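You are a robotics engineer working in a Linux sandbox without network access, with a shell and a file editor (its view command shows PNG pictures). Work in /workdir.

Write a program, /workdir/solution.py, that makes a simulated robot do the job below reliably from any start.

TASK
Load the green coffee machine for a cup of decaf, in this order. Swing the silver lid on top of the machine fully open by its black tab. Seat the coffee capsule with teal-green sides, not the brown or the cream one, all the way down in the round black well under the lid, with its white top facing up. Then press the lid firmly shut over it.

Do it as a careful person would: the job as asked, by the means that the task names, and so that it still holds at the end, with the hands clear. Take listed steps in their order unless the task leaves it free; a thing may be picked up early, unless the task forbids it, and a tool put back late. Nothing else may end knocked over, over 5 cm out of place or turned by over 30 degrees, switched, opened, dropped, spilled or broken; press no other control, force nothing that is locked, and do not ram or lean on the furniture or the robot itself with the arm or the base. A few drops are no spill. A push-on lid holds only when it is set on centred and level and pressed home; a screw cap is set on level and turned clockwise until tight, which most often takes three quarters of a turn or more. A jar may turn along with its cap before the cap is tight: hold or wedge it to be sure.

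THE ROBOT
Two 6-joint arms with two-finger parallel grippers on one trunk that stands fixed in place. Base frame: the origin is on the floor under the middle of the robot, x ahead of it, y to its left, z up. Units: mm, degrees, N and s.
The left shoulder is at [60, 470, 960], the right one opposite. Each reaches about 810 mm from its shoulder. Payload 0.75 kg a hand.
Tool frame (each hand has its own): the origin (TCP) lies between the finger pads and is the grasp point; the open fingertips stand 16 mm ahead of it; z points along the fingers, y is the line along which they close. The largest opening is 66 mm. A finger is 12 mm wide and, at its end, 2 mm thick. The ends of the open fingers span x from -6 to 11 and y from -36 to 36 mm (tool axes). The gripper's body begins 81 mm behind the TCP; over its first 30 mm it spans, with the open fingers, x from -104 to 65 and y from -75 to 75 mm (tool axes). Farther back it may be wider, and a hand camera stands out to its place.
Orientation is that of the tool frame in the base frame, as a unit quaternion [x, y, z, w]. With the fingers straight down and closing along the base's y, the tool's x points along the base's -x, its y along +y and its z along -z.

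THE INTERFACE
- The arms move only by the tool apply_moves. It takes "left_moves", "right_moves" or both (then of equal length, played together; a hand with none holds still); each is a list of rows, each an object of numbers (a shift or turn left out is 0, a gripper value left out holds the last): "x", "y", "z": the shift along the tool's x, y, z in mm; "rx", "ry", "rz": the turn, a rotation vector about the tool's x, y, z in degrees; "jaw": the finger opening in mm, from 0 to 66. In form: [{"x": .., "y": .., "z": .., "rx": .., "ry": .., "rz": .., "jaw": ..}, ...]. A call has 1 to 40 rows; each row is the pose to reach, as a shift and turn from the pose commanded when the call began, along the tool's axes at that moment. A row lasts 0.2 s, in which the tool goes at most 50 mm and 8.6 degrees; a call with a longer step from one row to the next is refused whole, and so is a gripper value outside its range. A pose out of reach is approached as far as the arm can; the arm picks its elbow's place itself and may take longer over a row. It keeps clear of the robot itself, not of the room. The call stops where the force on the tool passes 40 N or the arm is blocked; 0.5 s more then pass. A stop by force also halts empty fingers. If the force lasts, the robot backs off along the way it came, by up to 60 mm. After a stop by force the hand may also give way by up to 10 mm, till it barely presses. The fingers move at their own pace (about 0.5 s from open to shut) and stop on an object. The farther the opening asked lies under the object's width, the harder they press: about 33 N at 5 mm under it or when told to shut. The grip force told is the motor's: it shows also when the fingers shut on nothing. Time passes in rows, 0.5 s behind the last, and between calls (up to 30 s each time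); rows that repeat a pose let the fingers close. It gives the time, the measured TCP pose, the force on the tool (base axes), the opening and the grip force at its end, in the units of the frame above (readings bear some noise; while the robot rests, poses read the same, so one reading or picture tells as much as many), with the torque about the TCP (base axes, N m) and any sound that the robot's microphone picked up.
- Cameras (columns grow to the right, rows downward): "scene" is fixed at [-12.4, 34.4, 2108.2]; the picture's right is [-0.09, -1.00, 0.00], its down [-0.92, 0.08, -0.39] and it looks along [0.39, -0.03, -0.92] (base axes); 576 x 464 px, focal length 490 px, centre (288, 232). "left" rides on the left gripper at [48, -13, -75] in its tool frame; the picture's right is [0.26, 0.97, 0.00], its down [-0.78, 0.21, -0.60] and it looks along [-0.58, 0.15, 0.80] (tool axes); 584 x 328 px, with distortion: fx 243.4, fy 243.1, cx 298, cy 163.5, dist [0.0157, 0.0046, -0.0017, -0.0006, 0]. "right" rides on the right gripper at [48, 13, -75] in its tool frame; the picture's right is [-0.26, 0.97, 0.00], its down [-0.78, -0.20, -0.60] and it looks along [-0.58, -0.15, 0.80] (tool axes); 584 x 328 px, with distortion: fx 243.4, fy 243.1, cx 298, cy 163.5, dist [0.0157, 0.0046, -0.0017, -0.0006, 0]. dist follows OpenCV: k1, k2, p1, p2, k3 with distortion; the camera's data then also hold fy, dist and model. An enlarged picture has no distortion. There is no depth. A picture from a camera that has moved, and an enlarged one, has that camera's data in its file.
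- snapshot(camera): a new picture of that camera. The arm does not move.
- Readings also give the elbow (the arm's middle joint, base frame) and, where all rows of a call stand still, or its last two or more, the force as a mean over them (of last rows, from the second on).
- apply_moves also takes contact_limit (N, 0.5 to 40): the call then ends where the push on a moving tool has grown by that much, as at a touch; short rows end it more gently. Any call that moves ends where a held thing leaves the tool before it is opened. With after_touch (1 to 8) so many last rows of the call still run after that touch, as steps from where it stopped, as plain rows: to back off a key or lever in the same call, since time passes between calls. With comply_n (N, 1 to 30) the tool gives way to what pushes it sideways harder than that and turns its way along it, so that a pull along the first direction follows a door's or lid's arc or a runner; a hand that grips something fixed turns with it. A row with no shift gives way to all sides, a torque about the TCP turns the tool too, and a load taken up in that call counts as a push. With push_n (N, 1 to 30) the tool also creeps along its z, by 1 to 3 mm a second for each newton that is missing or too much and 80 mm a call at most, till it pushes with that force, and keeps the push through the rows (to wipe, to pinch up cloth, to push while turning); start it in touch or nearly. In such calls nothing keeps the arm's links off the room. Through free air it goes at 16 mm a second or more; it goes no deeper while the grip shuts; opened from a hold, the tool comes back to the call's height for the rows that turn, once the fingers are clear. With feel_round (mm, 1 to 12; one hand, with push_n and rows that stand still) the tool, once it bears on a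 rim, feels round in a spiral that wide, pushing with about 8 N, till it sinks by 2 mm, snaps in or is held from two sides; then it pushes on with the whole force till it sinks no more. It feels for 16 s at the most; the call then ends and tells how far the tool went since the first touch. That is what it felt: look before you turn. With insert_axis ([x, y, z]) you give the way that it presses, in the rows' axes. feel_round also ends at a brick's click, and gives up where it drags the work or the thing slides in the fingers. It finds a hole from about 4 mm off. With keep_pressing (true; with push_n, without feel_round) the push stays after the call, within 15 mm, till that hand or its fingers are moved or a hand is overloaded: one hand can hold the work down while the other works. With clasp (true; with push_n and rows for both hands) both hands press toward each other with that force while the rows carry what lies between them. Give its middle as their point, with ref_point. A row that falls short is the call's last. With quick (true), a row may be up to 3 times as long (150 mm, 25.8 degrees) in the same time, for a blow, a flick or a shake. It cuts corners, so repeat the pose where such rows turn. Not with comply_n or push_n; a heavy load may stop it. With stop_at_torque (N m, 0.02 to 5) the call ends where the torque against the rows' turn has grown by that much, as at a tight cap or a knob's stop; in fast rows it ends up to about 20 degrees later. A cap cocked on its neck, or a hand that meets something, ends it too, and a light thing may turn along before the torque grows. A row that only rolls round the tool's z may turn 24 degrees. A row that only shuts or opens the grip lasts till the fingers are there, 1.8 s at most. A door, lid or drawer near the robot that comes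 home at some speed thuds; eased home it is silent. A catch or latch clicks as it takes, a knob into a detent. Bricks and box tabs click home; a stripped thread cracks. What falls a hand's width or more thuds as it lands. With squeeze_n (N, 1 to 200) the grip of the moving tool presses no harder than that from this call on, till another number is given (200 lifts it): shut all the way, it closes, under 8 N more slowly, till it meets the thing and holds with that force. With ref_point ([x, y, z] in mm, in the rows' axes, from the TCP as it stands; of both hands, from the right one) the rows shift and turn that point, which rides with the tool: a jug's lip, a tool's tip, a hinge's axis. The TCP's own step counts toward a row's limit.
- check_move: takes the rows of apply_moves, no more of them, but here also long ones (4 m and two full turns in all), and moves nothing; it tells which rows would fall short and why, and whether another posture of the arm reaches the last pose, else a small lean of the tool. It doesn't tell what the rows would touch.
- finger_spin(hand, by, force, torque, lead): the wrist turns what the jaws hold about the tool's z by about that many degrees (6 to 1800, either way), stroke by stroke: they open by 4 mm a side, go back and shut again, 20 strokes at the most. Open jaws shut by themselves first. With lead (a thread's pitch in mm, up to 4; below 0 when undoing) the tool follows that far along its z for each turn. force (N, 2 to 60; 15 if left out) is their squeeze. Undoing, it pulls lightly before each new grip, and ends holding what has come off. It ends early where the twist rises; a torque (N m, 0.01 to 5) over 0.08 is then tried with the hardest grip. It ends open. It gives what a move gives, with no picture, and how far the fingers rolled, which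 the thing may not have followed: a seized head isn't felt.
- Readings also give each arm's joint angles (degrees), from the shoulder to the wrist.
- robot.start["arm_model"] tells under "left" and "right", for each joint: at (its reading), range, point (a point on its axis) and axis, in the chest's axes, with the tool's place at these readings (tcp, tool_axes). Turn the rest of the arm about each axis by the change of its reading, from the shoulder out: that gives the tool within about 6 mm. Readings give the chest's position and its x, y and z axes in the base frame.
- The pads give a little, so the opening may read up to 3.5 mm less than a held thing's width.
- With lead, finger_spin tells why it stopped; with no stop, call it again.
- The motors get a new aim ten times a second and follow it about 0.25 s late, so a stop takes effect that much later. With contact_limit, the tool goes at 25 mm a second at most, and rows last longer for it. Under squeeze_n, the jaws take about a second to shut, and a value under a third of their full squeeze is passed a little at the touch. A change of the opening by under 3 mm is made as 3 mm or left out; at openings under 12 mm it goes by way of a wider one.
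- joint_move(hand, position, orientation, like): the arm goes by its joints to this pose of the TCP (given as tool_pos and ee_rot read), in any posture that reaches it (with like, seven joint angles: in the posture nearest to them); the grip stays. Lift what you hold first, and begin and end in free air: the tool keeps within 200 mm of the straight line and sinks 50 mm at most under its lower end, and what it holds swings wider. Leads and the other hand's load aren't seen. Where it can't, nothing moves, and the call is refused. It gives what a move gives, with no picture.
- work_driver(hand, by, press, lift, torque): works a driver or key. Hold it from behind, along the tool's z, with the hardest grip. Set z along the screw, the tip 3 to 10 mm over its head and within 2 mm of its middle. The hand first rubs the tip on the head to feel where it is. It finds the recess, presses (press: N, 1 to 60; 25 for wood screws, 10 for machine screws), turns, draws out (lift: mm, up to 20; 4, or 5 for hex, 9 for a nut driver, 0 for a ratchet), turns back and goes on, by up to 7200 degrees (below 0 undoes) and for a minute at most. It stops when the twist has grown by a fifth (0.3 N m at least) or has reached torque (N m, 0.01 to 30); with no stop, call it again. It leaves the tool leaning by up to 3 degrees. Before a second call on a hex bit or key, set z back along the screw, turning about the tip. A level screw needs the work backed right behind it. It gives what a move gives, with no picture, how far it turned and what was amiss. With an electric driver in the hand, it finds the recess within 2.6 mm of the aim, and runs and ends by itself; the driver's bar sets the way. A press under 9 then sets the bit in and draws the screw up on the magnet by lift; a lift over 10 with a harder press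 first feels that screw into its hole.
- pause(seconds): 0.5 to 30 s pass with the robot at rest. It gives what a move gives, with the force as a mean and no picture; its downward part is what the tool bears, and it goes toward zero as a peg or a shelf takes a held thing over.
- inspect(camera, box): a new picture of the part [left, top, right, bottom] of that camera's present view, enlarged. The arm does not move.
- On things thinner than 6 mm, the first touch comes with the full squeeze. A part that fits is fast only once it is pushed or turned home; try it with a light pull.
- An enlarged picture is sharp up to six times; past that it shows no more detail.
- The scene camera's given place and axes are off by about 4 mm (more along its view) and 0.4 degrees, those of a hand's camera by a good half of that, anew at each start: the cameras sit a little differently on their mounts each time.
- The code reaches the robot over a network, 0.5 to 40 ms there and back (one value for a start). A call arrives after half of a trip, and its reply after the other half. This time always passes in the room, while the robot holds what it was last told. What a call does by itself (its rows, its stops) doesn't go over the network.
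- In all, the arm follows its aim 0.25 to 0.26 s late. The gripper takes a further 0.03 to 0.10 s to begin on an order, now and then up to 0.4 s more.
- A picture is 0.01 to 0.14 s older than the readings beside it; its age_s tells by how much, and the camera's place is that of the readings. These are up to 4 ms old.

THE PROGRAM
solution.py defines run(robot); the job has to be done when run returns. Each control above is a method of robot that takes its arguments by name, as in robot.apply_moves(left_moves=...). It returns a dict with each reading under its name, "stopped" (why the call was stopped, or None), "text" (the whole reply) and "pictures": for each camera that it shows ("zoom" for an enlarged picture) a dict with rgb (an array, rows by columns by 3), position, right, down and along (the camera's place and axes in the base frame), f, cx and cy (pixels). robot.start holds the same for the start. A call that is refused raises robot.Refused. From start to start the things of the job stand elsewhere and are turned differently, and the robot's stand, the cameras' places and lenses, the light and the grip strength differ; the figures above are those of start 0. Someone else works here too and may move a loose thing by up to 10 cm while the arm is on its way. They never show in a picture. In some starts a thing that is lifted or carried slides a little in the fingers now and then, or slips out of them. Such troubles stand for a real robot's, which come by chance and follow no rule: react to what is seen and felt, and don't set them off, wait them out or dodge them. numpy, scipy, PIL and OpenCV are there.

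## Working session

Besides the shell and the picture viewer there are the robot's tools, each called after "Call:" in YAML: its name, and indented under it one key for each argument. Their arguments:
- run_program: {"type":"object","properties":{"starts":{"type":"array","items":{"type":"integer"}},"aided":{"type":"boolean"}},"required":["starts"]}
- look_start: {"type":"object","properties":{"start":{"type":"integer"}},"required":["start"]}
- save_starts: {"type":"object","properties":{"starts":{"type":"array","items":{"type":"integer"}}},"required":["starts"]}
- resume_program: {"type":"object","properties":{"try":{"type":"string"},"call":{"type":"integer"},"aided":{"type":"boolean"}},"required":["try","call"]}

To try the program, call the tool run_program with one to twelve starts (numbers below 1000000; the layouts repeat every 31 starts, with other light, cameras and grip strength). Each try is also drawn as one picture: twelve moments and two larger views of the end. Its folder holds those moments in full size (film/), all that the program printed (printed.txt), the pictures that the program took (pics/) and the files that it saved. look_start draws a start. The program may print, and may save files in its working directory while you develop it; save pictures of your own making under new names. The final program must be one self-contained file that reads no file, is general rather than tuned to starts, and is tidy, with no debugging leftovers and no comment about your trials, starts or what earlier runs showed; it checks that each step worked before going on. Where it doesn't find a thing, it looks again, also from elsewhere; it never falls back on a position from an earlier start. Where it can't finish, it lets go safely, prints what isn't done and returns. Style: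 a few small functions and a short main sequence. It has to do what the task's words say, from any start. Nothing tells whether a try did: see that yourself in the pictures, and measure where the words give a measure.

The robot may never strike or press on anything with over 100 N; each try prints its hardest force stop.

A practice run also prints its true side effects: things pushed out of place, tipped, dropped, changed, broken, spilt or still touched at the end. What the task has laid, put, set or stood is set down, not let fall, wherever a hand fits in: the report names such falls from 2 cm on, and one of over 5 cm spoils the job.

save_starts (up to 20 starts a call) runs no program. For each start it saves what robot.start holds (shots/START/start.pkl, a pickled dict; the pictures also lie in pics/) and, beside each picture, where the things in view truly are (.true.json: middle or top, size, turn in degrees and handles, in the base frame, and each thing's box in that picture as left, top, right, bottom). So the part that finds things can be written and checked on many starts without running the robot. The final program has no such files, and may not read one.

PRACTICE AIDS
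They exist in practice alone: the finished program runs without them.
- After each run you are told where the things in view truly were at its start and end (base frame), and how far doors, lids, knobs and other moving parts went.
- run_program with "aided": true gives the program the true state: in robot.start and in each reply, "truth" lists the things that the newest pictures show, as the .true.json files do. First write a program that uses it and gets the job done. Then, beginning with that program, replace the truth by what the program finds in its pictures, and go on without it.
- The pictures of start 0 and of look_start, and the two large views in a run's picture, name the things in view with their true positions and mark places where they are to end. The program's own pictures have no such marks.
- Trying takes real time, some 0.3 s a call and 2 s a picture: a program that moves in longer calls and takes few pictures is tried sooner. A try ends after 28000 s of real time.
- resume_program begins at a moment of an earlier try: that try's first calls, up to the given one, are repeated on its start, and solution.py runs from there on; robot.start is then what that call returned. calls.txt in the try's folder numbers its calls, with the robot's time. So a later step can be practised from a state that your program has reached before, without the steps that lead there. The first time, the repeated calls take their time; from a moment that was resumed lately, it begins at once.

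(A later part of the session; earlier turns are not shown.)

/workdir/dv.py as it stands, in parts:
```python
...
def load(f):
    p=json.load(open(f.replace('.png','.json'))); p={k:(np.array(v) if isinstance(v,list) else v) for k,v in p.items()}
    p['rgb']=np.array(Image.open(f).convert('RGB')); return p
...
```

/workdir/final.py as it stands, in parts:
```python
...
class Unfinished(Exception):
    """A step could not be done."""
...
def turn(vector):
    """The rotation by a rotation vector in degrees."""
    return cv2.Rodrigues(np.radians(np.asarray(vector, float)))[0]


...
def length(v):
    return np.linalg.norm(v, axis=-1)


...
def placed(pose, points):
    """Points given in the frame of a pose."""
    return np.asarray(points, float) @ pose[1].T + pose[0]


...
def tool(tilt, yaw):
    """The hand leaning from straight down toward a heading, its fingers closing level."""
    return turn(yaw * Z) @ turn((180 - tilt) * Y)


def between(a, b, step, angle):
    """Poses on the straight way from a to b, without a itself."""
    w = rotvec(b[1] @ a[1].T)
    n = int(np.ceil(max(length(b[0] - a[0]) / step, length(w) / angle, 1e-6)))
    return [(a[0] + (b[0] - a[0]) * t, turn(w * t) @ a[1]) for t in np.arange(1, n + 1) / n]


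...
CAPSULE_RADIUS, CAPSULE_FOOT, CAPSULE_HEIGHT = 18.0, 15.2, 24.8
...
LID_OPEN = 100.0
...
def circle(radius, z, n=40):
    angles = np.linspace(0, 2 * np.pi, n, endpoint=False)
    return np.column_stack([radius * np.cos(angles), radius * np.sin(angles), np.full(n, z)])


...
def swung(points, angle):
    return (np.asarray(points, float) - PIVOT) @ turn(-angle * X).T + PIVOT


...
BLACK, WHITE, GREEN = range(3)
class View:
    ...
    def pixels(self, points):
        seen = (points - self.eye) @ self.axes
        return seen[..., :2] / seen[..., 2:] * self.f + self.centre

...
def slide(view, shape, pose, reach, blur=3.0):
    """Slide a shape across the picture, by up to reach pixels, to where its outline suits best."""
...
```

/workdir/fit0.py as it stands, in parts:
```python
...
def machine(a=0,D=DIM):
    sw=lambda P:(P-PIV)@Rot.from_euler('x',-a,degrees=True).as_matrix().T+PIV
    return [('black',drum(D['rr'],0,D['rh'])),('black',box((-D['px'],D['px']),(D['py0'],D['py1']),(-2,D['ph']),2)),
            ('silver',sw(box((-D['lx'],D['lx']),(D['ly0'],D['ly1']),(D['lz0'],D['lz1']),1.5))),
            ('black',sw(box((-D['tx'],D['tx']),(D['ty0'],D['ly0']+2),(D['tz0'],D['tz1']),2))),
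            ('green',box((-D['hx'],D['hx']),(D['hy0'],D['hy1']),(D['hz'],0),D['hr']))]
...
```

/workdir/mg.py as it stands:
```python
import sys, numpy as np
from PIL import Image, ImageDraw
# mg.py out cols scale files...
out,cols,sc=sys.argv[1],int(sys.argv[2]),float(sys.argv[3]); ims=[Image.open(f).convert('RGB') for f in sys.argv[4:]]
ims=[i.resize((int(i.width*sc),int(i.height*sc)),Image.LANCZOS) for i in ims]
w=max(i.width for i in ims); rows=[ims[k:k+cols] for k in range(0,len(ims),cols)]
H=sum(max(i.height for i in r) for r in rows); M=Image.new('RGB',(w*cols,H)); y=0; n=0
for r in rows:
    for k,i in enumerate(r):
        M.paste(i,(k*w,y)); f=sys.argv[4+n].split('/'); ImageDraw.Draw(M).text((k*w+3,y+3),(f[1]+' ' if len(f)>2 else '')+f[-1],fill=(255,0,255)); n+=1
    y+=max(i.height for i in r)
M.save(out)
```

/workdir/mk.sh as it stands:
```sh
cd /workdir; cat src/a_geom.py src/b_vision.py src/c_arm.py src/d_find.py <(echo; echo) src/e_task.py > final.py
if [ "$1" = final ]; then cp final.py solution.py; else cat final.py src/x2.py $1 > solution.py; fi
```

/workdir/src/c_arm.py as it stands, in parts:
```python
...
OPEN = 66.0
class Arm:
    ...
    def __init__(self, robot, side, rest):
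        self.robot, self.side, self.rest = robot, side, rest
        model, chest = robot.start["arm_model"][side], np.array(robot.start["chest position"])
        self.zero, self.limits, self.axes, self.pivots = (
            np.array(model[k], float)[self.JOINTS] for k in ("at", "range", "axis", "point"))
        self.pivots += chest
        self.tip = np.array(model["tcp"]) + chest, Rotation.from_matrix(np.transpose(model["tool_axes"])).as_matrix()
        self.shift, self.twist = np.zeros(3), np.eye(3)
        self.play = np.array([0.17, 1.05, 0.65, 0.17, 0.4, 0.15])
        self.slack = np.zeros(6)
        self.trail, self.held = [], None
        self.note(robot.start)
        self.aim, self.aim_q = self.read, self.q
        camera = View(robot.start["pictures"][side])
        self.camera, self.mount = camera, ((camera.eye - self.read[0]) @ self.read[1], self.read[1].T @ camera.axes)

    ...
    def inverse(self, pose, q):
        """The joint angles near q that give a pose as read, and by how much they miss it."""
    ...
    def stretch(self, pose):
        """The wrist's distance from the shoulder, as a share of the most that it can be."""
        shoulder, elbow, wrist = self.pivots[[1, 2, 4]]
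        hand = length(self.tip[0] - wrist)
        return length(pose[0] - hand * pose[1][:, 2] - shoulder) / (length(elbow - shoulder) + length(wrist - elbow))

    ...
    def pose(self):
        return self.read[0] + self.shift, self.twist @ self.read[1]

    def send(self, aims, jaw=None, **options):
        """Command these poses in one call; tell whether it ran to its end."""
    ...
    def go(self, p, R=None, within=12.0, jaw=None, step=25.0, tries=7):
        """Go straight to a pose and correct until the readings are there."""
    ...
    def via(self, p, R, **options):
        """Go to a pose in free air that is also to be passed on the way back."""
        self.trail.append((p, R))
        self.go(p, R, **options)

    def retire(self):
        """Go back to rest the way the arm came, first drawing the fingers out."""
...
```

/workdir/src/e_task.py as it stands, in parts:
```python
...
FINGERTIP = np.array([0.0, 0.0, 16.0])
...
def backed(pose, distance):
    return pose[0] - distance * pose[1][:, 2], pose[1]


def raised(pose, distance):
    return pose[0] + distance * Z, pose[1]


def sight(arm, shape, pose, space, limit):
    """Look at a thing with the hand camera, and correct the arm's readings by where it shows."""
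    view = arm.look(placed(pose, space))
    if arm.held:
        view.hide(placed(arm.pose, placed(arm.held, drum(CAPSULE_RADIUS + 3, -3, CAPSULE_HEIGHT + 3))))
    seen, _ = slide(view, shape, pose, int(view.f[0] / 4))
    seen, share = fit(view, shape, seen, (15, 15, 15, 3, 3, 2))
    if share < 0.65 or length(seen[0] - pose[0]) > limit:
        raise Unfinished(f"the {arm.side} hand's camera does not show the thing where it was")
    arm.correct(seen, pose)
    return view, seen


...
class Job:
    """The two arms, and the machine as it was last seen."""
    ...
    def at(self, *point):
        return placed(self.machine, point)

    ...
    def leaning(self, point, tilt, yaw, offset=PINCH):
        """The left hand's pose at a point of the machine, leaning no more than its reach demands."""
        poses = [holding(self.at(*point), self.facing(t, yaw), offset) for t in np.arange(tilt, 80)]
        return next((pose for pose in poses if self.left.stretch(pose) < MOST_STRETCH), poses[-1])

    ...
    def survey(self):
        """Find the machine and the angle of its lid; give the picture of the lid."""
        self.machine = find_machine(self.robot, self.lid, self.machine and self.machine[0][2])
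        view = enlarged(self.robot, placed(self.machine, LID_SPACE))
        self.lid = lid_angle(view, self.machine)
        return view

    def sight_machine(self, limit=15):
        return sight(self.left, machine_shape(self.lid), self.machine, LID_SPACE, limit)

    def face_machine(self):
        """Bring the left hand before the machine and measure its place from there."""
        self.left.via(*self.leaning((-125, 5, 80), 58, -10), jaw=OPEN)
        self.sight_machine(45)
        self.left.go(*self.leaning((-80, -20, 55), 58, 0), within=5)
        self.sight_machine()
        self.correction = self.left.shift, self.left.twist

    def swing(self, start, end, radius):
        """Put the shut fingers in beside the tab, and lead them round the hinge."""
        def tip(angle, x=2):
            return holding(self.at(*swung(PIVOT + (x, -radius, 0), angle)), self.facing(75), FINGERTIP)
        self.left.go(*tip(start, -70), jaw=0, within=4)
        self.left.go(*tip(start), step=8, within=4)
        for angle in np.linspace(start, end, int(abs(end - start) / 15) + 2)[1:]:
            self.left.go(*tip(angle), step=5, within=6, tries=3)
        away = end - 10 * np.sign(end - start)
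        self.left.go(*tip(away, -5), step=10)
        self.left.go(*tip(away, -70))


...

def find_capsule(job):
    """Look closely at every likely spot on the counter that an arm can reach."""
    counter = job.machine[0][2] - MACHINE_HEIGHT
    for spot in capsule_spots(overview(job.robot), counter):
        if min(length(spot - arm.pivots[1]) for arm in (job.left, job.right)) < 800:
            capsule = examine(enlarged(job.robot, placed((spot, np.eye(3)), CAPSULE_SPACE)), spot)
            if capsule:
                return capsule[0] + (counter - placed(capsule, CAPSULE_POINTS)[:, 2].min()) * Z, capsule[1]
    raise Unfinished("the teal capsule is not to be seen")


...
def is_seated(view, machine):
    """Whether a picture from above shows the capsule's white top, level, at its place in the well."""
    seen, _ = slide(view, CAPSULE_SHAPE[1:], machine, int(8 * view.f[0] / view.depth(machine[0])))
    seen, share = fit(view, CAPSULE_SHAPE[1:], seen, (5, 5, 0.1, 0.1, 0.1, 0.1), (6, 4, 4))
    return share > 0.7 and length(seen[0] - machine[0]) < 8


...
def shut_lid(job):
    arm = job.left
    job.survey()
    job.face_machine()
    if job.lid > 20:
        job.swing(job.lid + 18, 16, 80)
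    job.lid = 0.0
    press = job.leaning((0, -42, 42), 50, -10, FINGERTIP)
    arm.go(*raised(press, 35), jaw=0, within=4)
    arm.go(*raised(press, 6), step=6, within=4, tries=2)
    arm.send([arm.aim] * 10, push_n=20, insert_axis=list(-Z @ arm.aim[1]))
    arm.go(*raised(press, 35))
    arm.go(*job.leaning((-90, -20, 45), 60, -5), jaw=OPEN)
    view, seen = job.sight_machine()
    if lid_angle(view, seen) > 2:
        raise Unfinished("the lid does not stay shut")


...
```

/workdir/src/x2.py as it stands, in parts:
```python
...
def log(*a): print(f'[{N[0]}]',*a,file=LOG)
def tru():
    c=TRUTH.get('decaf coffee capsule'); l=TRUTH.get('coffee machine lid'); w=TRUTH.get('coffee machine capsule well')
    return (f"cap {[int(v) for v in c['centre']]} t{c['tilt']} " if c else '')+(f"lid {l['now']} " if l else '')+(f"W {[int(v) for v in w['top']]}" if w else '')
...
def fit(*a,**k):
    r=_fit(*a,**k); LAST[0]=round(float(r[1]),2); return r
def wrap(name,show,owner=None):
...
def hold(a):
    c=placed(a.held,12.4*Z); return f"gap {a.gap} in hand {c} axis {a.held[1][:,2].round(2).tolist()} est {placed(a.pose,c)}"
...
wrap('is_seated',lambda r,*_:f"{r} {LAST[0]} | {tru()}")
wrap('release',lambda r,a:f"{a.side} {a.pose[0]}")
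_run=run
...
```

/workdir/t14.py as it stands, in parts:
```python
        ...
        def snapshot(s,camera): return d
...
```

Call:
run_program:
  starts: [8,21,22,17]
  aided: true

```text
start 8: the program ran to its end; ended at 165 s after 145 calls; force stops 1, the hardest at 40 N; side effects: none; picture: runs/012_start8/film.png
truly, at the start (base frame, mm): coffee machine lid middle [490.0, 51.0, 1173.0], turned to -0.0 degrees (shut 0.0, open 100.0); decaf coffee capsule middle [380.0, -367.0, 948.0], turned -143.0 degrees; coffee machine capsule well top [490.0, 55.0, 1136.0], turned 0.0 degrees; coffee machine plug middle [390.0, 323.0, 1026.0], turned 0.0 degrees; coffee machine cord middle [406.0, 277.0, 951.0]; coffee machine small cup key middle [460.0, 170.0, 1138.0], slid to -0.0 (shut 0.0, open 2.0); coffee machine large cup key middle [520.0, 170.0, 1138.0], slid to -0.0 (shut 0.0, open 2.0); coffee machine middle [547.0, 105.0, 1052.0], turned 0.0 degrees; stirring spoon middle [530.0, -160.0, 940.0], turned -165.0 degrees
truly, at the end (base frame, mm): coffee machine lid middle [490.0, 53.0, 1173.0], turned to -0.0 degrees (shut 0.0, open 100.0); decaf coffee capsule middle [495.0, 58.0, 1148.0], turned -72.0 degrees; coffee machine capsule well top [490.0, 56.0, 1136.0], turned 0.0 degrees; coffee machine plug middle [390.0, 323.0, 1026.0], turned 0.0 degrees; coffee machine small cup key middle [460.0, 172.0, 1138.0], slid to -0.0 (shut 0.0, open 2.0); coffee machine cord middle [406.0, 277.0, 951.0]; coffee machine large cup key middle [520.0, 171.0, 1138.0], slid to -0.0 (shut 0.0, open 2.0); coffee machine middle [548.0, 106.0, 1052.0], turned 0.0 degrees; coffee machine tank middle [618.0, 171.0, 1034.0], turned 0.0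 degrees
truly, parts that move: coffee machine lid turns from 0 (shut) to 100 (open) degrees: -0 at the start, -0 to 100 on the way, -0 at the end; coffee machine small cup key slides from 0 (shut) to 2 (open) mm: -0 at the start, -0 to -0 on the way, -0 at the end; coffee machine large cup key slides from 0 (shut) to 2 (open) mm: -0 at the start, -0 to -0 on the way, -0 at the end; milk frother start key slides from 0 (shut) to 2 (open) mm: -0 at the start, -0 to -0 on the way, -0 at the end
The machine is loaded and shut.

start 21: the program ran to its end; ended at 30 s after 26 calls; force stops 0; side effects: none; picture: runs/012_start21/film.png
truly, at the start (base frame, mm): coffee machine lid middle [590.0, 201.0, 1173.0], turned to -0.0 degrees (shut 0.0, open 100.0); decaf coffee capsule middle [495.0, -244.0, 948.0], turned 170.0 degrees; coffee machine capsule well top [590.0, 205.0, 1136.0], turned 0.0 degrees; coffee machine plug middle [490.0, 473.0, 1026.0], turned 0.0 degrees; coffee machine cord middle [506.0, 427.0, 951.0]; coffee machine small cup key middle [560.0, 320.0, 1138.0], slid to -0.0 (shut 0.0, open 2.0); coffee machine large cup key middle [620.0, 320.0, 1138.0], slid to -0.0 (shut 0.0, open 2.0); coffee machine middle [647.0, 255.0, 1052.0], turned 0.0 degrees
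truly, at the end (base frame, mm): coffee machine lid middle [590.0, 201.0, 1173.0], turned to -0.0 degrees (shut 0.0, open 100.0); decaf coffee capsule middle [495.0, -244.0, 948.0], turned 170.0 degrees; coffee machine capsule well top [590.0, 205.0, 1136.0], turned 0.0 degrees; coffee machine small cup key middle [560.0, 320.0, 1138.0], slid to -0.0 (shut 0.0, open 2.0); coffee machine plug middle [490.0, 473.0, 1026.0], turned 0.0 degrees; coffee machine large cup key middle [620.0, 320.0, 1138.0], slid to -0.0 (shut 0.0, open 2.0); coffee machine cord middle [506.0, 427.0, 951.0]; coffee machine middle [647.0, 255.0, 1052.0], turned 0.0 degrees
truly, parts that move: coffee machine lid turns from 0 (shut) to 100 (open) degrees: -0 at the start, -0 to -0 on the way, -0 at the end; coffee machine small cup key slides from 0 (shut) to 2 (open) mm: -0 at the start, -0 to -0 on the way, -0 at the end; coffee machine large cup key slides from 0 (shut) to 2 (open) mm: -0 at the start, -0 to -0 on the way, -0 at the end
open_lid: the left hand's camera does not show the thing where it was
open_lid: the left hand's camera does not show the thing where it was
open_lid: the left hand's camera does not show the thing where it was
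Not done: open the lid, seat the capsule, shut the lid

start 22: the program ran to its end; ended at 46 s after 46 calls; force stops 0; side effects: none; picture: runs/012_start22/film.png
truly, at the start (base frame, mm): coffee machine lid middle [440.0, 51.0, 1173.0], turned to -0.0 degrees (shut 0.0, open 100.0); decaf coffee capsule middle [504.0, -280.0, 948.0], turned 5.0 degrees; coffee machine capsule well top [440.0, 55.0, 1136.0], turned 0.0 degrees; coffee machine plug middle [340.0, 323.0, 1026.0], turned 0.0 degrees; coffee machine cord middle [356.0, 277.0, 951.0]; coffee machine small cup key middle [410.0, 170.0, 1138.0], slid to -0.0 (shut 0.0, open 2.0); coffee machine large cup key middle [470.0, 170.0, 1138.0], slid to -0.0 (shut 0.0, open 2.0); coffee machine middle [497.0, 105.0, 1052.0], turned 0.0 degrees; stirring spoon middle [480.0, -160.0, 940.0], turned -165.0 degrees; coffee machine tank middle [568.0, 170.0, 1034.0], turned 0.0 degrees; milk frother plug middle [680.0, 323.0, 1026.0], turned 0.0 degrees
truly, at the end (base frame, mm): coffee machine lid middle [460.0, 71.0, 1190.0], turned to 22.2 degrees (shut 0.0, open 100.0); decaf coffee capsule middle [504.0, -280.0, 948.0], turned 5.0 degrees; coffee machine plug middle [340.0, 323.0, 1026.0], turned 0.0 degrees; coffee machine small cup key middle [425.0, 185.0, 1138.0], slid to -0.0 (shut 0.0, open 2.0); coffee machine large cup key middle [485.0, 188.0, 1138.0], slid to -0.0 (shut 0.0, open 2.0); coffee machine cord middle [361.0, 282.0, 951.0]; coffee machine middle [515.0, 124.0, 1052.0], turned 3.0 degrees; coffee machine tank middle [583.0, 193.0, 1034.0], turned 3.0 degrees
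truly, parts that move: coffee machine lid turns from 0 (shut) to 100 (open) degrees: -0 at the start, -0 to 22.2 on the way, 22.2 at the end; coffee machine small cup key slides from 0 (shut) to 2 (open) mm: -0 at the start, -0 to -0 on the way, -0 at the end; coffee machine large cup key slides from 0 (shut) to 2 (open) mm: -0 at the start, -0 to -0 on the way, -0 at the end; milk frother start key slides from 0 (shut) to 2 (open) mm: -0 at the start, -0 to -0 on the way, -0 at the end
open_lid: the coffee machine is not to be seen
open_lid: the coffee machine is not to be seen
open_lid: the coffee machine is not to be seen
Not done: open the lid, seat the capsule, shut the lid

start 17: the program ran to its end; ended at 167 s after 150 calls; force stops 1, the hardest at 51 N; side effects: none; picture: runs/012_start17/film.png
truly, at the start (base frame, mm): coffee machine lid middle [590.0, 201.0, 1173.0], turned to -0.0 degrees (shut 0.0, open 100.0); decaf coffee capsule middle [482.0, -130.0, 948.0], turned -156.0 degrees; coffee machine capsule well top [590.0, 205.0, 1136.0], turned 0.0 degrees; coffee machine plug middle [490.0, 473.0, 1026.0], turned 0.0 degrees; coffee machine cord middle [506.0, 427.0, 951.0]; coffee machine small cup key middle [560.0, 320.0, 1138.0], slid to -0.0 (shut 0.0, open 2.0); coffee machine large cup key middle [620.0, 320.0, 1138.0], slid to -0.0 (shut 0.0, open 2.0); coffee machine middle [647.0, 255.0, 1052.0], turned 0.0 degrees
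truly, at the end (base frame, mm): coffee machine lid middle [590.0, 201.0, 1173.0], turned to -0.0 degrees (shut 0.0, open 100.0); decaf coffee capsule middle [588.0, 203.0, 1148.0], turned -102.0 degrees; coffee machine capsule well top [590.0, 205.0, 1136.0], turned 0.0 degrees; coffee machine small cup key middle [560.0, 320.0, 1138.0], slid to -0.0 (shut 0.0, open 2.0); coffee machine plug middle [490.0, 473.0, 1026.0], turned 0.0 degrees; coffee machine large cup key middle [620.0, 320.0, 1138.0], slid to -0.0 (shut 0.0, open 2.0); coffee machine cord middle [506.0, 427.0, 951.0]; coffee machine middle [648.0, 255.0, 1052.0], turned 0.0 degrees
truly, parts that move: coffee machine lid turns from 0 (shut) to 100 (open) degrees: -0 at the start, -0 to 100 on the way, -0 at the end; coffee machine small cup key slides from 0 (shut) to 2 (open) mm: -0 at the start, -0 to -0 on the way, -0 at the end; coffee machine large cup key slides from 0 (shut) to 2 (open) mm: -0 at the start, -0 to -0 on the way, -0 at the end
The machine is loaded and shut.
```

```bash
cd /workdir; for s in 8 21 22; do echo == $s; cut -c1-190 runs/012_start$s/log.txt | head -70; done; echo == 17; grep -E "!|push|lid_angle" runs/012_start17/log.txt | cut -c1-400
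```

```text
== 8
[5] lid_angle 0.0 | cap [380, -367, 948] t0 lid -0.0 W [490, 55, 1136]
[5] survey 0.85 [ 488.    58.8 1138.5] yaw 0.2 lid 0.0 | cap [380, -367, 948] t0 lid -0.0 W [490, 55, 1136]
[8] sight left 0.85 shift [-1.   1.5 -0.7] twist [0.5 0.6 1. ] | cap [380, -367, 948] t0 lid -0.0 W [490, 55, 1136]
[10] sight left 0.86 shift [1.  2.8 0.4] twist [0.1 0.7 1.1] | cap [380, -367, 948] t0 lid -0.0 W [490, 55, 1136]
[16]    ! apply_moves stopped stopped in row 1 (left hand): the force on the tool passed its limit at 40 N (the readings are from after the stop); the commanded pose is now the measured one 
[19]      go left [ 474.6   11.5 1162.4] [8.9, 7.0, 6.4, 'STOP', 6.5, 6.7, 6.2] [1.21, 0.39]
[22]      go left [ 474.6   10.  1185.7] [11.6, 13.2, 6.8] [1.16, 0.31]
[37] lid_angle 100.0 | cap [380, -367, 948] t0 lid 100.0 W [490, 56, 1136]
[37] survey 0.83 [ 488.1   59.3 1138.5] yaw 0.0 lid 100.0 | cap [380, -367, 948] t0 lid 100.0 W [490, 56, 1136]
[40] lid_angle 100.0 | cap [380, -367, 948] t0 lid 100.0 W [490, 56, 1136]
[40] survey 0.83 [ 488.1   59.3 1138.5] yaw 0.0 lid 100.0 | cap [380, -367, 948] t0 lid 100.0 W [490, 56, 1136]
[40] is_seated False 0.62 | cap [380, -367, 948] t0 lid 100.0 W [490, 56, 1136]
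[42] find_capsule 0.44 [ 381.6 -366.7  938.6] axis [-0.0, 0.01, 1.0] | cap [380, -367, 948] t0 lid 100.0 W [490, 56, 1136]
[45] sight right 1.0 shift [ 1.2  0.8 11.1] twist [ 0.9  1.7 -0.1] | cap [380, -367, 948] t0 lid 100.0 W [490, 56, 1136]
[47] sight right 1.0 shift [-0.3 -0.2  8.7] twist [ 1.5  1.  -0.3] | cap [380, -367, 948] t0 lid 100.0 W [490, 56, 1136]
[49] sight right 1.0 shift [-1.  -0.2  7.9] twist [ 1.4  0.5 -0.4] | cap [380, -367, 948] t0 lid 100.0 W [490, 56, 1136]
[52] sight right 1.0 shift [-0.5 -0.   7.3] twist [ 1.3  0.6 -0.4] | cap [380, -367, 948] t0 lid 100.0 W [490, 56, 1136]
[54] pick right gap 33.1 in hand [ 4.4  0.8 14. ] axis [-0.55, 0.01, -0.84] est [ 381.3 -363.8  982. ]
[58] check_hold 1.0 gap 33.1 in hand [ 4.  -0.3 14.2] axis [-0.54, 0.01, -0.84] est [ 384.9 -114.8  981.1] | cap [383, -116, 979] t0 lid 100.0 W [490, 56, 1136]
[60] release right [ 380.5 -117.4  964.7]
[67] lid_angle 100.0 | cap [382, -116, 948] t0 lid 100.0 W [490, 56, 1136]
[67] survey 0.83 [ 488.1   59.4 1138.5] yaw 0.0 lid 100.0 | cap [382, -116, 948] t0 lid 100.0 W [490, 56, 1136]
[67] is_seated False 0.68 | cap [382, -116, 948] t0 lid 100.0 W [490, 56, 1136]
[69] find_capsule 0.44 [ 382.8 -113.   938.5] axis [-0.0, 0.0, 1.0] | cap [382, -116, 948] t0 lid 100.0 W [490, 56, 1136]
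[73] sight left 1.0 shift [ 1.7 11.5  4.9] twist [1.1 1.5 0. ] | cap [382, -116, 948] t0 lid 100.0 W [490, 56, 1136]
[75] sight left 0.93 shift [3.9 8.8 1.6] twist [ 0.9  1.8 -0.1] | cap [382, -116, 948] t0 lid 100.0 W [490, 56, 1136]
[77] sight left 0.99 shift [4.5 7.8 0.8] twist [ 1.   2.1 -0. ] | cap [382, -116, 948] t0 lid 100.0 W [490, 56, 1136]
[79] sight left 0.91 shift [ 4.5  7.5 -0.3] twist [ 1.3  2.7 -0. ] | cap [382, -116, 948] t0 lid 100.0 W [490, 56, 1136]
[81] pick left gap 32.7 in hand [ 9.5  0.5 11.4] axis [-0.83, -0.01, -0.55] est [ 378.7 -111.7  974.6]
[83] check_hold 1.0 gap 32.7 in hand [10.   1.6 10.6] axis [-0.83, 0.0, -0.56] est [ 354.9   12.1 1159.6] | cap [355, 10, 1156] t2 lid 100.0 W [490, 56, 1136]
[86] check_hold 0.97 gap 32.7 in hand [ 9.6  1.9 11.1] axis [-0.83, -0.02, -0.55] est [ 434.3   60.4 1196.2] | cap [434, 58, 1193] t16 lid 100.0 W [490, 56, 1136]
[87] sight left 0.92 shift [-2.8  2.6  1. ] twist [-0.2  0.4  0.7] | cap [435, 57, 1193] t16 lid 100.0 W [490, 56, 1136]
[89] check_hold 0.98 gap 32.7 in hand [ 9.4  1.8 11.7] axis [-0.83, -0.02, -0.55] est [ 489.4   59.4 1197.3] | cap [493, 57, 1193] t15 lid 100.0 W [490, 56, 1136]
[90] sight left 0.87 shift [-6.  -0.4  2.7] twist [-1.5 -2.3  1.4] | cap [493, 57, 1193] t15 lid 100.0 W [490, 56, 1136]
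[94]      go left [ 479.5   56.3 1204.1] [2.0, 2.1, 2.0, 1.3] [1.17, 0.23]
[97]      go left [ 479.5   56.3 1180.9] [4.2, 4.1, 3.9] [1.18, 0.18]
[98] release left [ 476.3   53.  1185.8]
[108] lid_angle 100.0 | cap [495, 58, 1148] t0 lid 100.0 W [490, 56, 1136]
[108] survey 0.83 [ 487.7   59.9 1138.5] yaw -0.1 lid 100.0 | cap [495, 58, 1148] t0 lid 100.0 W [490, 56, 1136]
[108] is_seated True 1.0 | cap [495, 58, 1148] t0 lid 100.0 W [490, 56, 1136]
[111] lid_angle 100.0 | cap [495, 58, 1148] t0 lid 100.0 W [490, 56, 1136]
[111] survey 0.83 [ 487.7   59.9 1138.5] yaw -0.1 lid 100.0 | cap [495, 58, 1148] t0 lid 100.0 W [490, 56, 1136]
[114] sight left 0.76 shift [-1.8  0.   1.2] twist [0.8 0.9 1.4] | cap [495, 58, 1148] t0 lid 100.0 W [490, 56, 1136]
[116] sight left 0.8 shift [ 0.9  2.6 -0. ] twist [0.2 0.7 1.1] | cap [495, 58, 1148] t0 lid 100.0 W [490, 56, 1136]
[119]      go left [ 402.4  138.7 1250.2] [5.7, 4.7, 1.4] [0.92, 0.31]
[127]    ! apply_moves stopped None heard click
[133]    push  [5.8, -15.6, 23.7]
[138]      go left [ 472.8   20.5 1221.2] [26.0, 26.3, 21.0, 12.9, 10.9] [1.2, 0.29]
[141] sight left 0.85 shift [0.2 3.  0.6] twist [0.2 0.6 0.6] | cap [495, 58, 1148] t0 lid -0.0 W [490, 56, 1136]
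[141] lid_angle 0.0 | cap [495, 58, 1148] t0 lid -0.0 W [490, 56, 1136]
== 21
[5] lid_angle 0.0 | cap [495, -244, 948] t0 lid -0.0 W [590, 205, 1136]
[5] survey 0.9 [ 585.6  202.5 1133.8] yaw 0.0 lid 0.0 | cap [495, -244, 948] t0 lid -0.0 W [590, 205, 1136]
[8] sight FAILS the left hand's camera does not show the thing where it was 0.32 cap [495, -244, 948] t0 lid -0.0 W [590, 205, 1136]
[13] lid_angle 0.0 | cap [495, -244, 948] t0 lid -0.0 W [590, 205, 1136]
[13] survey 0.9 [ 585.6  202.5 1133.8] yaw 0.0 lid 0.0 | cap [495, -244, 948] t0 lid -0.0 W [590, 205, 1136]
[16] sight FAILS the left hand's camera does not show the thing where it was 0.32 cap [495, -244, 948] t0 lid -0.0 W [590, 205, 1136]
[21] lid_angle 0.0 | cap [495, -244, 948] t0 lid -0.0 W [590, 205, 1136]
[21] survey 0.9 [ 585.6  202.5 1133.8] yaw 0.0 lid 0.0 | cap [495, -244, 948] t0 lid -0.0 W [590, 205, 1136]
[24] sight FAILS the left hand's camera does not show the thing where it was 0.31 cap [495, -244, 948] t0 lid -0.0 W [590, 205, 1136]
== 22
[5] lid_angle 0.0 | cap [504, -280, 948] t0 lid -0.0 W [440, 55, 1136]
[5] survey 0.76 [ 442.1   47.4 1130. ] yaw 0.1 lid 0.0 | cap [504, -280, 948] t0 lid -0.0 W [440, 55, 1136]
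[8] sight left 0.84 shift [ 14.3   6.6 -15. ] twist [1.2 2.4 4. ] | cap [504, -280, 948] t0 lid -0.0 W [440, 55, 1136]
[11] sight left 0.89 shift [ 16.   8. -15.] twist [0.6 2.4 3.8] | cap [504, -280, 948] t0 lid -0.0 W [440, 55, 1136]
[18]      go left [ 428.8   -0.  1154. ] [9.8, 9.2, 8.4, 6.4, 6.0, 1.1] [1.21, 0.5]
[21]      go left [ 428.8   -1.5 1177.2] [28.2, 10.0, 3.1] [1.29, 0.5]
[24]      go left [ 428.8    3.1 1200. ] [9.2, 7.4, 2.2] [1.24, 0.5]
[38] survey FAILS the coffee machine is not to be seen 0.59 cap [504, -280, 948] t0 lid 22.2 
[42] survey FAILS the coffee machine is not to be seen 0.59 cap [504, -280, 948] t0 lid 22.2 
[46] survey FAILS the coffee machine is not to be seen 0.59 cap [504, -280, 948] t0 lid 22.2 
== 17
[5] lid_angle 0.0 | cap [482, -130, 948] t0 lid -0.0 W [590, 205, 1136]
[27] lid_angle 100.0 | cap [482, -130, 948] t0 lid 100.0 W [590, 205, 1136]
[30] lid_angle 100.0 | cap [482, -130, 948] t0 lid 100.0 W [590, 205, 1136]
[56] lid_angle 100.0 | cap [483, 30, 948] t0 lid 100.0 W [590, 205, 1136]
[88]    ! apply_moves stopped stopped in row 2 (left hand): the force on the tool passed its limit at 51 N (the readings are from after the stop); the commanded pose is now the measured one heard None
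[113] lid_angle 100.0 | cap [588, 203, 1148] t0 lid 100.0 W [590, 205, 1136]
[116] lid_angle 100.0 | cap [588, 203, 1148] t0 lid 100.0 W [590, 205, 1136]
[134]    ! apply_moves stopped None heard click
[139]    push  [13.5, -10.9, 29.1]
[147] lid_angle 0.0 | cap [588, 203, 1148] t0 lid -0.0 W [590, 205, 1136]
```

```bash
cd /workdir; ls runs/012_start22/film | head -14 | tr '\n' ' '; python3 mg.py v/a.png 3 0.85 runs/012_start21/pics/008_zoom.png runs/012_start22/pics/008_zoom.png runs/012_start22/pics/011_zoom.png $(ls runs/012_start22/film/* | sed -n '4p;5p;6p'); sed -n 12,34p runs/012_start22/calls.txt | tr '\n' ';'
```

```text
00_0s.png 01_4s.png 02_10s.png 03_16s.png 04_22s.png 05_27s.png 06_38s.png 07_44s.png 08_44s.png 09_44s.png 10_45s.png 11_46s.png 12 13.9 s apply_moves;13 16.2 s apply_moves;14 17.1 s apply_moves;15 18.1 s apply_moves;16 18.9 s apply_moves;17 19.7 s apply_moves;18 20.4 s apply_moves;19 21.9 s apply_moves;20 23.6 s apply_moves;21 24.5 s apply_moves;22 26.0 s apply_moves;23 26.9 s apply_moves;24 27.9 s apply_moves;25 29.4 s apply_moves;26 30.9 s apply_moves;27 32.5 s apply_moves;28 34.0 s apply_moves;29 35.5 s apply_moves;30 36.4 s apply_moves;31 37.5 s apply_moves;32 39.0 s apply_moves;33 40.5 s apply_moves;34 43.9 s apply_moves;Traceback (most recent call last):
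  File "/workdir/mg.py", line 4, in <module>
    out,cols,sc=sys.argv[1],int(sys.argv[2]),float(sys.argv[3]); ims=[Image.open(f).convert('RGB') for f in sys.argv[4:]]
                                                                      ~~~~~~~~~~^^^
    fp = builtins.open(filename, "rb")
FileNotFoundError: [Errno 2] No such file or directory: 'runs/012_start21/pics/008_zoom.png'
```

View /workdir/v/a.png

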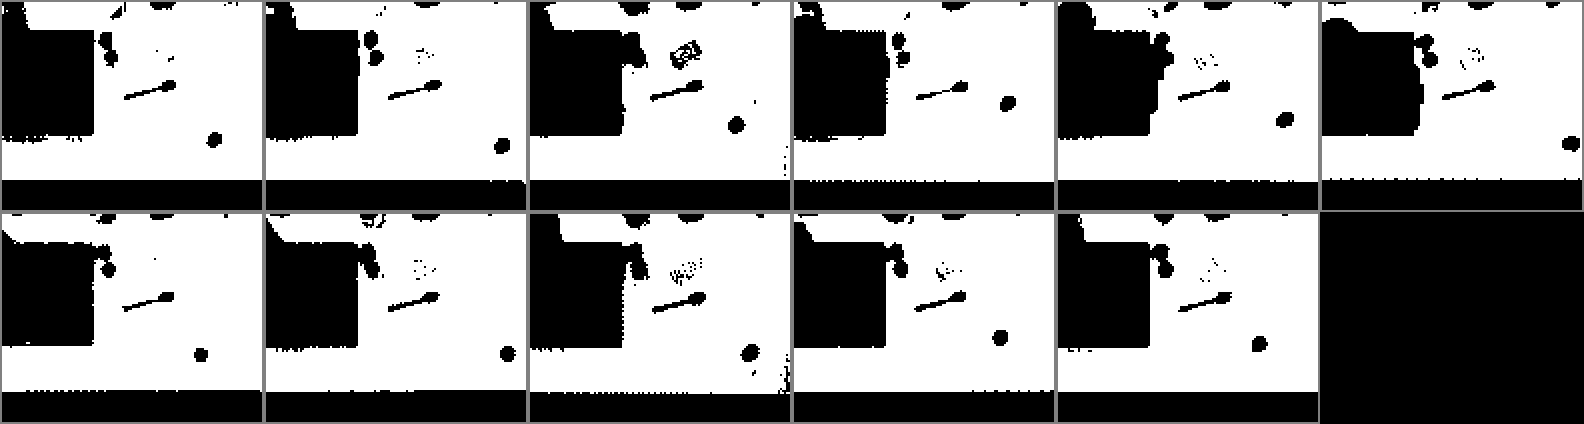

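```bash
cd /workdir; ls runs/012_start21/pics runs/012_start22/pics | grep png | tr '\n' ' '; A=($(ls runs/012_start21/pics/*zoom.png)); B=($(ls runs/012_start22/pics/*zoom.png)); python3 mg.py v/a.png 3 0.85 ${A[2]} ${B[2]} ${B[3]} $(ls runs/012_start22/film/* | sed -n '4p;5p;6p')
```

```text
000_left.png 000_right.png 000_scene.png 003_scene.png 004_zoom.png 005_zoom.png 009_zoom.png 012_scene.png 013_zoom.png 014_zoom.png 017_zoom.png 021_scene.png 022_zoom.png 023_zoom.png 026_zoom.png 000_left.png 000_right.png 000_scene.png 003_scene.png 004_zoom.png 005_zoom.png 009_zoom.png 012_zoom.png 042_scene.png 043_zoom.png 044_zoom.png 045_zoom.png 046_scene.png 047_zoom.png 048_zoom.png 049_zoom.png 050_scene.png 051_zoom.png 052_zoom.png 053_zoom.png 
```

View /workdir/v/a.png

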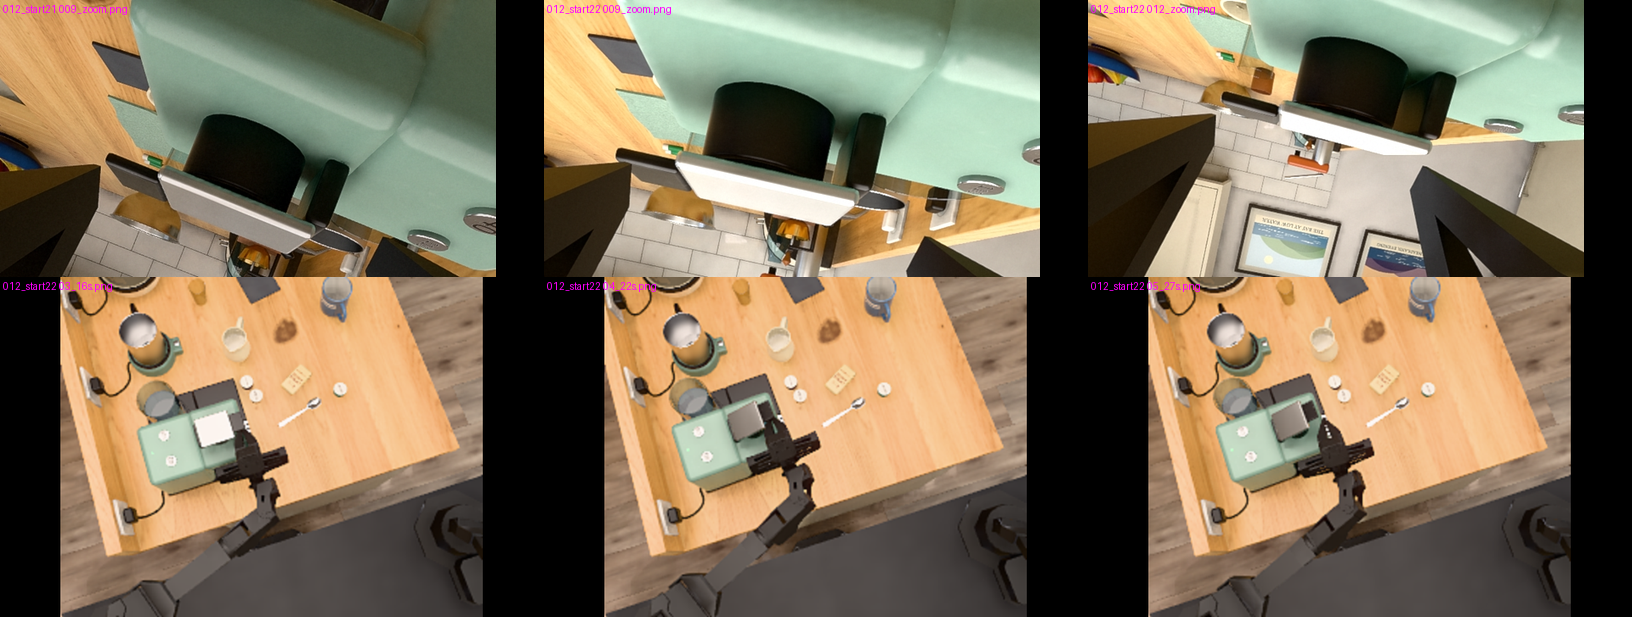

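```bash
cd /workdir; sed -n '/^\[7[5-9]\]/,/^\[10[0-9]\]/p' runs/012_start17/log.txt | cut -c1-170; python3 - <<'E'
s=open('src/e_task.py').read()
s=s.replace('''    seen, _ = slide(view, shape, pose, int(view.f[0] / 4))
    seen, share = fit(view, shape, seen, (15, 15, 15, 3, 3, 2))
''','''    rolls = [(pose[0], turn(roll * view.axes[:, 2]) @ pose[1]) for roll in ((0,) if limit < 20 else (0, -5, 5, -10, 10))]
    seen, _ = max((slide(view, shape, start, int(view.f[0] / 4)) for start in rolls), key=lambda trial: trial[1])
    seen, share = fit(view, shape, seen, (15, 15, 15, 3, 3, 3))
''')
a=s.index('    def swing(self'); b=s.index('def find_capsule')
s=s[:a]+'''    def at_tab(self, angle, back=0):
        """The pose with one finger on either face of the tab, the lid being at an angle."""
        R = turn(-angle * X) @ turn(-8 * Y) @ tool(90, 0).T.T
        R = turn(-angle * X) @ turn(8 * Y) @ turn(90 * X) @ tool(90, 0)
        return backed((self.at(*swung((-14, -49, 38), angle)), self.machine[1] @ R), back)

    def swing(self, end):
        """Take the tab loosely between the fingers and lead it round the hinge to an angle."""
        arm, start = self.left, self.lid
        arm.via(*self.at_tab(start, 100), jaw=36)
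        self.sight_machine(25)
        arm.go(*self.at_tab(start, 55), within=4)
        self.sight_machine()
        arm.go(*self.at_tab(start, 35), jaw=22, within=2.5)
        if not arm.go(*self.at_tab(start), step=6, within=6, tries=2):
            raise Unfinished("the fingers do not get round the tab")
        beyond = end + 7 * np.sign(end - start)
        for angle in np.linspace(start, beyond, int(abs(end - start) / 15) + 2)[1:]:
            arm.go(*self.at_tab(angle), step=5, within=7, tries=2)
        self.lid = end
        arm.go(*self.at_tab(end), step=5)
        arm.go(*self.at_tab(end, 60), step=12)
        arm.trail.pop()
        arm.go(*self.at_tab(end, 100))


def open_lid(job):
    for _ in range(3):
        job.survey()
        if job.lid > LID_OPEN - 3:
            return
        job.face_machine()
        job.swing(LID_OPEN)
        job.left.retire()
    raise Unfinished("the lid does not stay open")


'''.replace("        R = turn(-angle * X) @ turn(-8 * Y) @ tool(90, 0).T.T\n","")+s[b:]
s=s.replace('''        self.sight_machine(45)
        self.left.go(*self.leaning((-80, -20, 55), 58, 0), within=5)
        self.sight_machine()
''','''        self.sight_machine(45)
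''')
s=s.replace('''    if job.lid > 20:
        job.swing(job.lid + 18, 16, 80)
    job.lid = 0.0
    press = job.leaning((0, -42, 42), 50, -10, FINGERTIP)
    arm.go(*raised(press, 35), jaw=0, within=4)
    arm.go(*raised(press, 6), step=6, within=4, tries=2)
    arm.send([arm.aim] * 10, push_n=20, insert_axis=list(-Z @ arm.aim[1]))
''','''    if job.lid > 15:
        job.swing(0)
    job.lid = 0
    press = job.leaning((0, -44, 42), 50, -10, FINGERTIP)
    arm.go(*raised(backed(press, 70), 10), jaw=OPEN)
    job.sight_machine(25)
    arm.go(*raised(press, 25), jaw=0, within=4)
    arm.go(*raised(press, 6), step=6, within=4, tries=2)
    arm.send([raised(arm.aim, -depth) for depth in (*range(6, 66, 6), 66, 66, 66, 44, 22, 0)])
''')
s=s.replace('''    return share > 0.7 and length(seen[0] - machine[0]) < 8''','''    u, v = view.pixels(placed(seen, circle(15, CAPSULE_HEIGHT))).astype(int).T
    white = np.median(view.cues[WHITE][v, u]) > 0.6 and np.median(view.cues[GREEN][v, u]) < 0.2
    return white and share > 0.7 and length(seen[0] - machine[0]) < 8''')
open('src/e_task.py','w').write(s)
s=open('src/c_arm.py').read()
s=s.replace("[0.17, 1.05, 0.65, 0.17, 0.4, 0.15]","[0.17, 1.05, 0.45, 0.17, 0.4, 0.15]")
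open('src/c_arm.py','w').write(s)
s=open('src/x2.py').read()
s=s.replace("wrap('release',lambda r,a:f\"{a.side} {a.pose[0]}\")","""_rel=release
def release(a):
    if 'truth' in a.robot.start: a.robot.snapshot(camera='scene')
    log('release',a.side,hold(a),'|',tru()); _rel(a)""")
open('src/x2.py','w').write(s)
E
cat > src/x3.py <<'E'
_tab=Job.at_tab
def at_tab(j,angle,back=0):
    j.robot.snapshot(camera='scene'); log('   at_tab',round(angle),back,'now',j.left.pose[0]-j.machine[0],'|',tru()[20:]); return _tab(j,angle,back)
Job.at_tab=at_tab
def load_capsule(job): pass
E
cat > t16.py <<'E'
exec(open('dv.py').read())
for s in (0,3,8,27,21):
    d=pickle.load(open(f'shots/{s}/start.pkl','rb')); T={x['name']:x for x in json.load(open(f'shots/{s}/pics/000_scene.true.json'))['things']}
    W=np.array(T['coffee machine capsule well']['top'])
    class Rb: start=d
    j=Job(Rb()); j.machine=(W,np.eye(3)); L=j.left; q=L.inverse(L.rest,L.zero)[0]; print(W)
    prev=L.rest
    for nm,p in [('view',j.leaning((-125,5,80),58,-10))]+[((a,b),j.at_tab(a,b)) for a,b in ((0,100),(0,0),(30,0),(60,0),(107,0),(100,100))]:
        for x in between(prev,p,20,5): q,m=L.inverse(x,q)
        prev=p
        if s in (3,8,21): print('  ',nm,p[0]-W,q,round(m,1),round(L.stretch(p),3))
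E
python3 t16.py; bash mk.sh src/x3.py
```

```text
[ 440.  105. 1136.]
[ 440.   55. 1136.]
   view [-131.5    6.1   86.5] [ 77.8   7.6  67.2 -52.8  80.3  65. ] 0.0 0.883
   (0, 100) [-113.   -49.    51.9] [ 81.5  22.3  67.5 -81.9  81.7  -1.4] 0.0 0.882
   (0, 0) [-14. -49.  38.] [ 70.1  28.   61.  -81.2  70.5  -3.9] 0.0 0.907
   (30, 0) [-14.  -36.4  82.9] [ 69.   22.6  61.9 -79.9  66.   21. ] 0.0 0.904
   (60, 0) [-14.   -3.1 115.4] [ 66.9  13.9  70.7 -82.3  60.6  51.7] 0.0 0.868
   (107, 0) [-14.   68.3 122.8] [ 62.3   0.4  91.3 -94.   54.7 110.5] 0.0 0.766
   (100, 100) [-113.    71.3  123. ] [ 77.7  -6.8  98.8 -92.2  69.8 102.5] 0.0 0.722
[ 490.   55. 1136.]
   view [-131.5    6.1   86.5] [ 70.9  10.6  63.  -49.8  75.7  59.8] 0.0 0.9
   (0, 100) [-113.   -49.    51.9] [ 75.6  24.7  63.8 -81.4  76.   -3.7] 0.0 0.896
   (0, 0) [-14. -49.  38.] [ 64.8  33.1  52.5 -79.2  65.9  -8.6] 0.0 0.936
   (30, 0) [-14.  -36.4  82.9] [ 63.5  27.8  53.5 -77.1  61.4  16.3] 0.0 0.933
   (60, 0) [-14.   -3.1 115.4] [ 61.   18.9  63.3 -79.5  55.3  47.8] 0.0 0.898
   (107, 0) [-14.   68.3 122.8] [ 55.7   5.4  85.  -93.5  48.1 109.4] 0.0 0.8
   (100, 100) [-113.    71.3  123. ] [ 69.4  -4.1  95.8 -92.5  61.5 102.6] 0.0 0.74
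[ 490.  205. 1136.]
[ 590.  205. 1136.]
   view [-131.5    6.1   86.5] [ 44.7  -5.   82.6 -35.9  55.5  42.4] 0.0 0.812
   (0, 100) [-113.   -49.    51.9] [ 55.1   5.   92.2 -85.3  54.6   3.2] 0.0 0.76
   (0, 0) [-14. -49.  38.] [ 44.6  17.8  77.1 -83.6  44.5  -1.2] 0.0 0.839
   (30, 0) [-14.  -36.4  82.9] [ 42.1  13.8  75.1 -77.5  38.9  19.7] 0.0 0.848
   (60, 0) [-14.   -3.1 115.4] [ 37.5   8.2  78.5 -76.8  31.4  47.2] 0.0 0.832
   (107, 0) [-14.   68.3 122.8] [  28.1    0.3   91.4 -101.    20.9  117.7] 0.0 0.765
   (100, 100) [-113.    71.3  123. ] [ 37.2 -15.8 107.8 -96.3  29.5 106.4] 0.0 0.665
```

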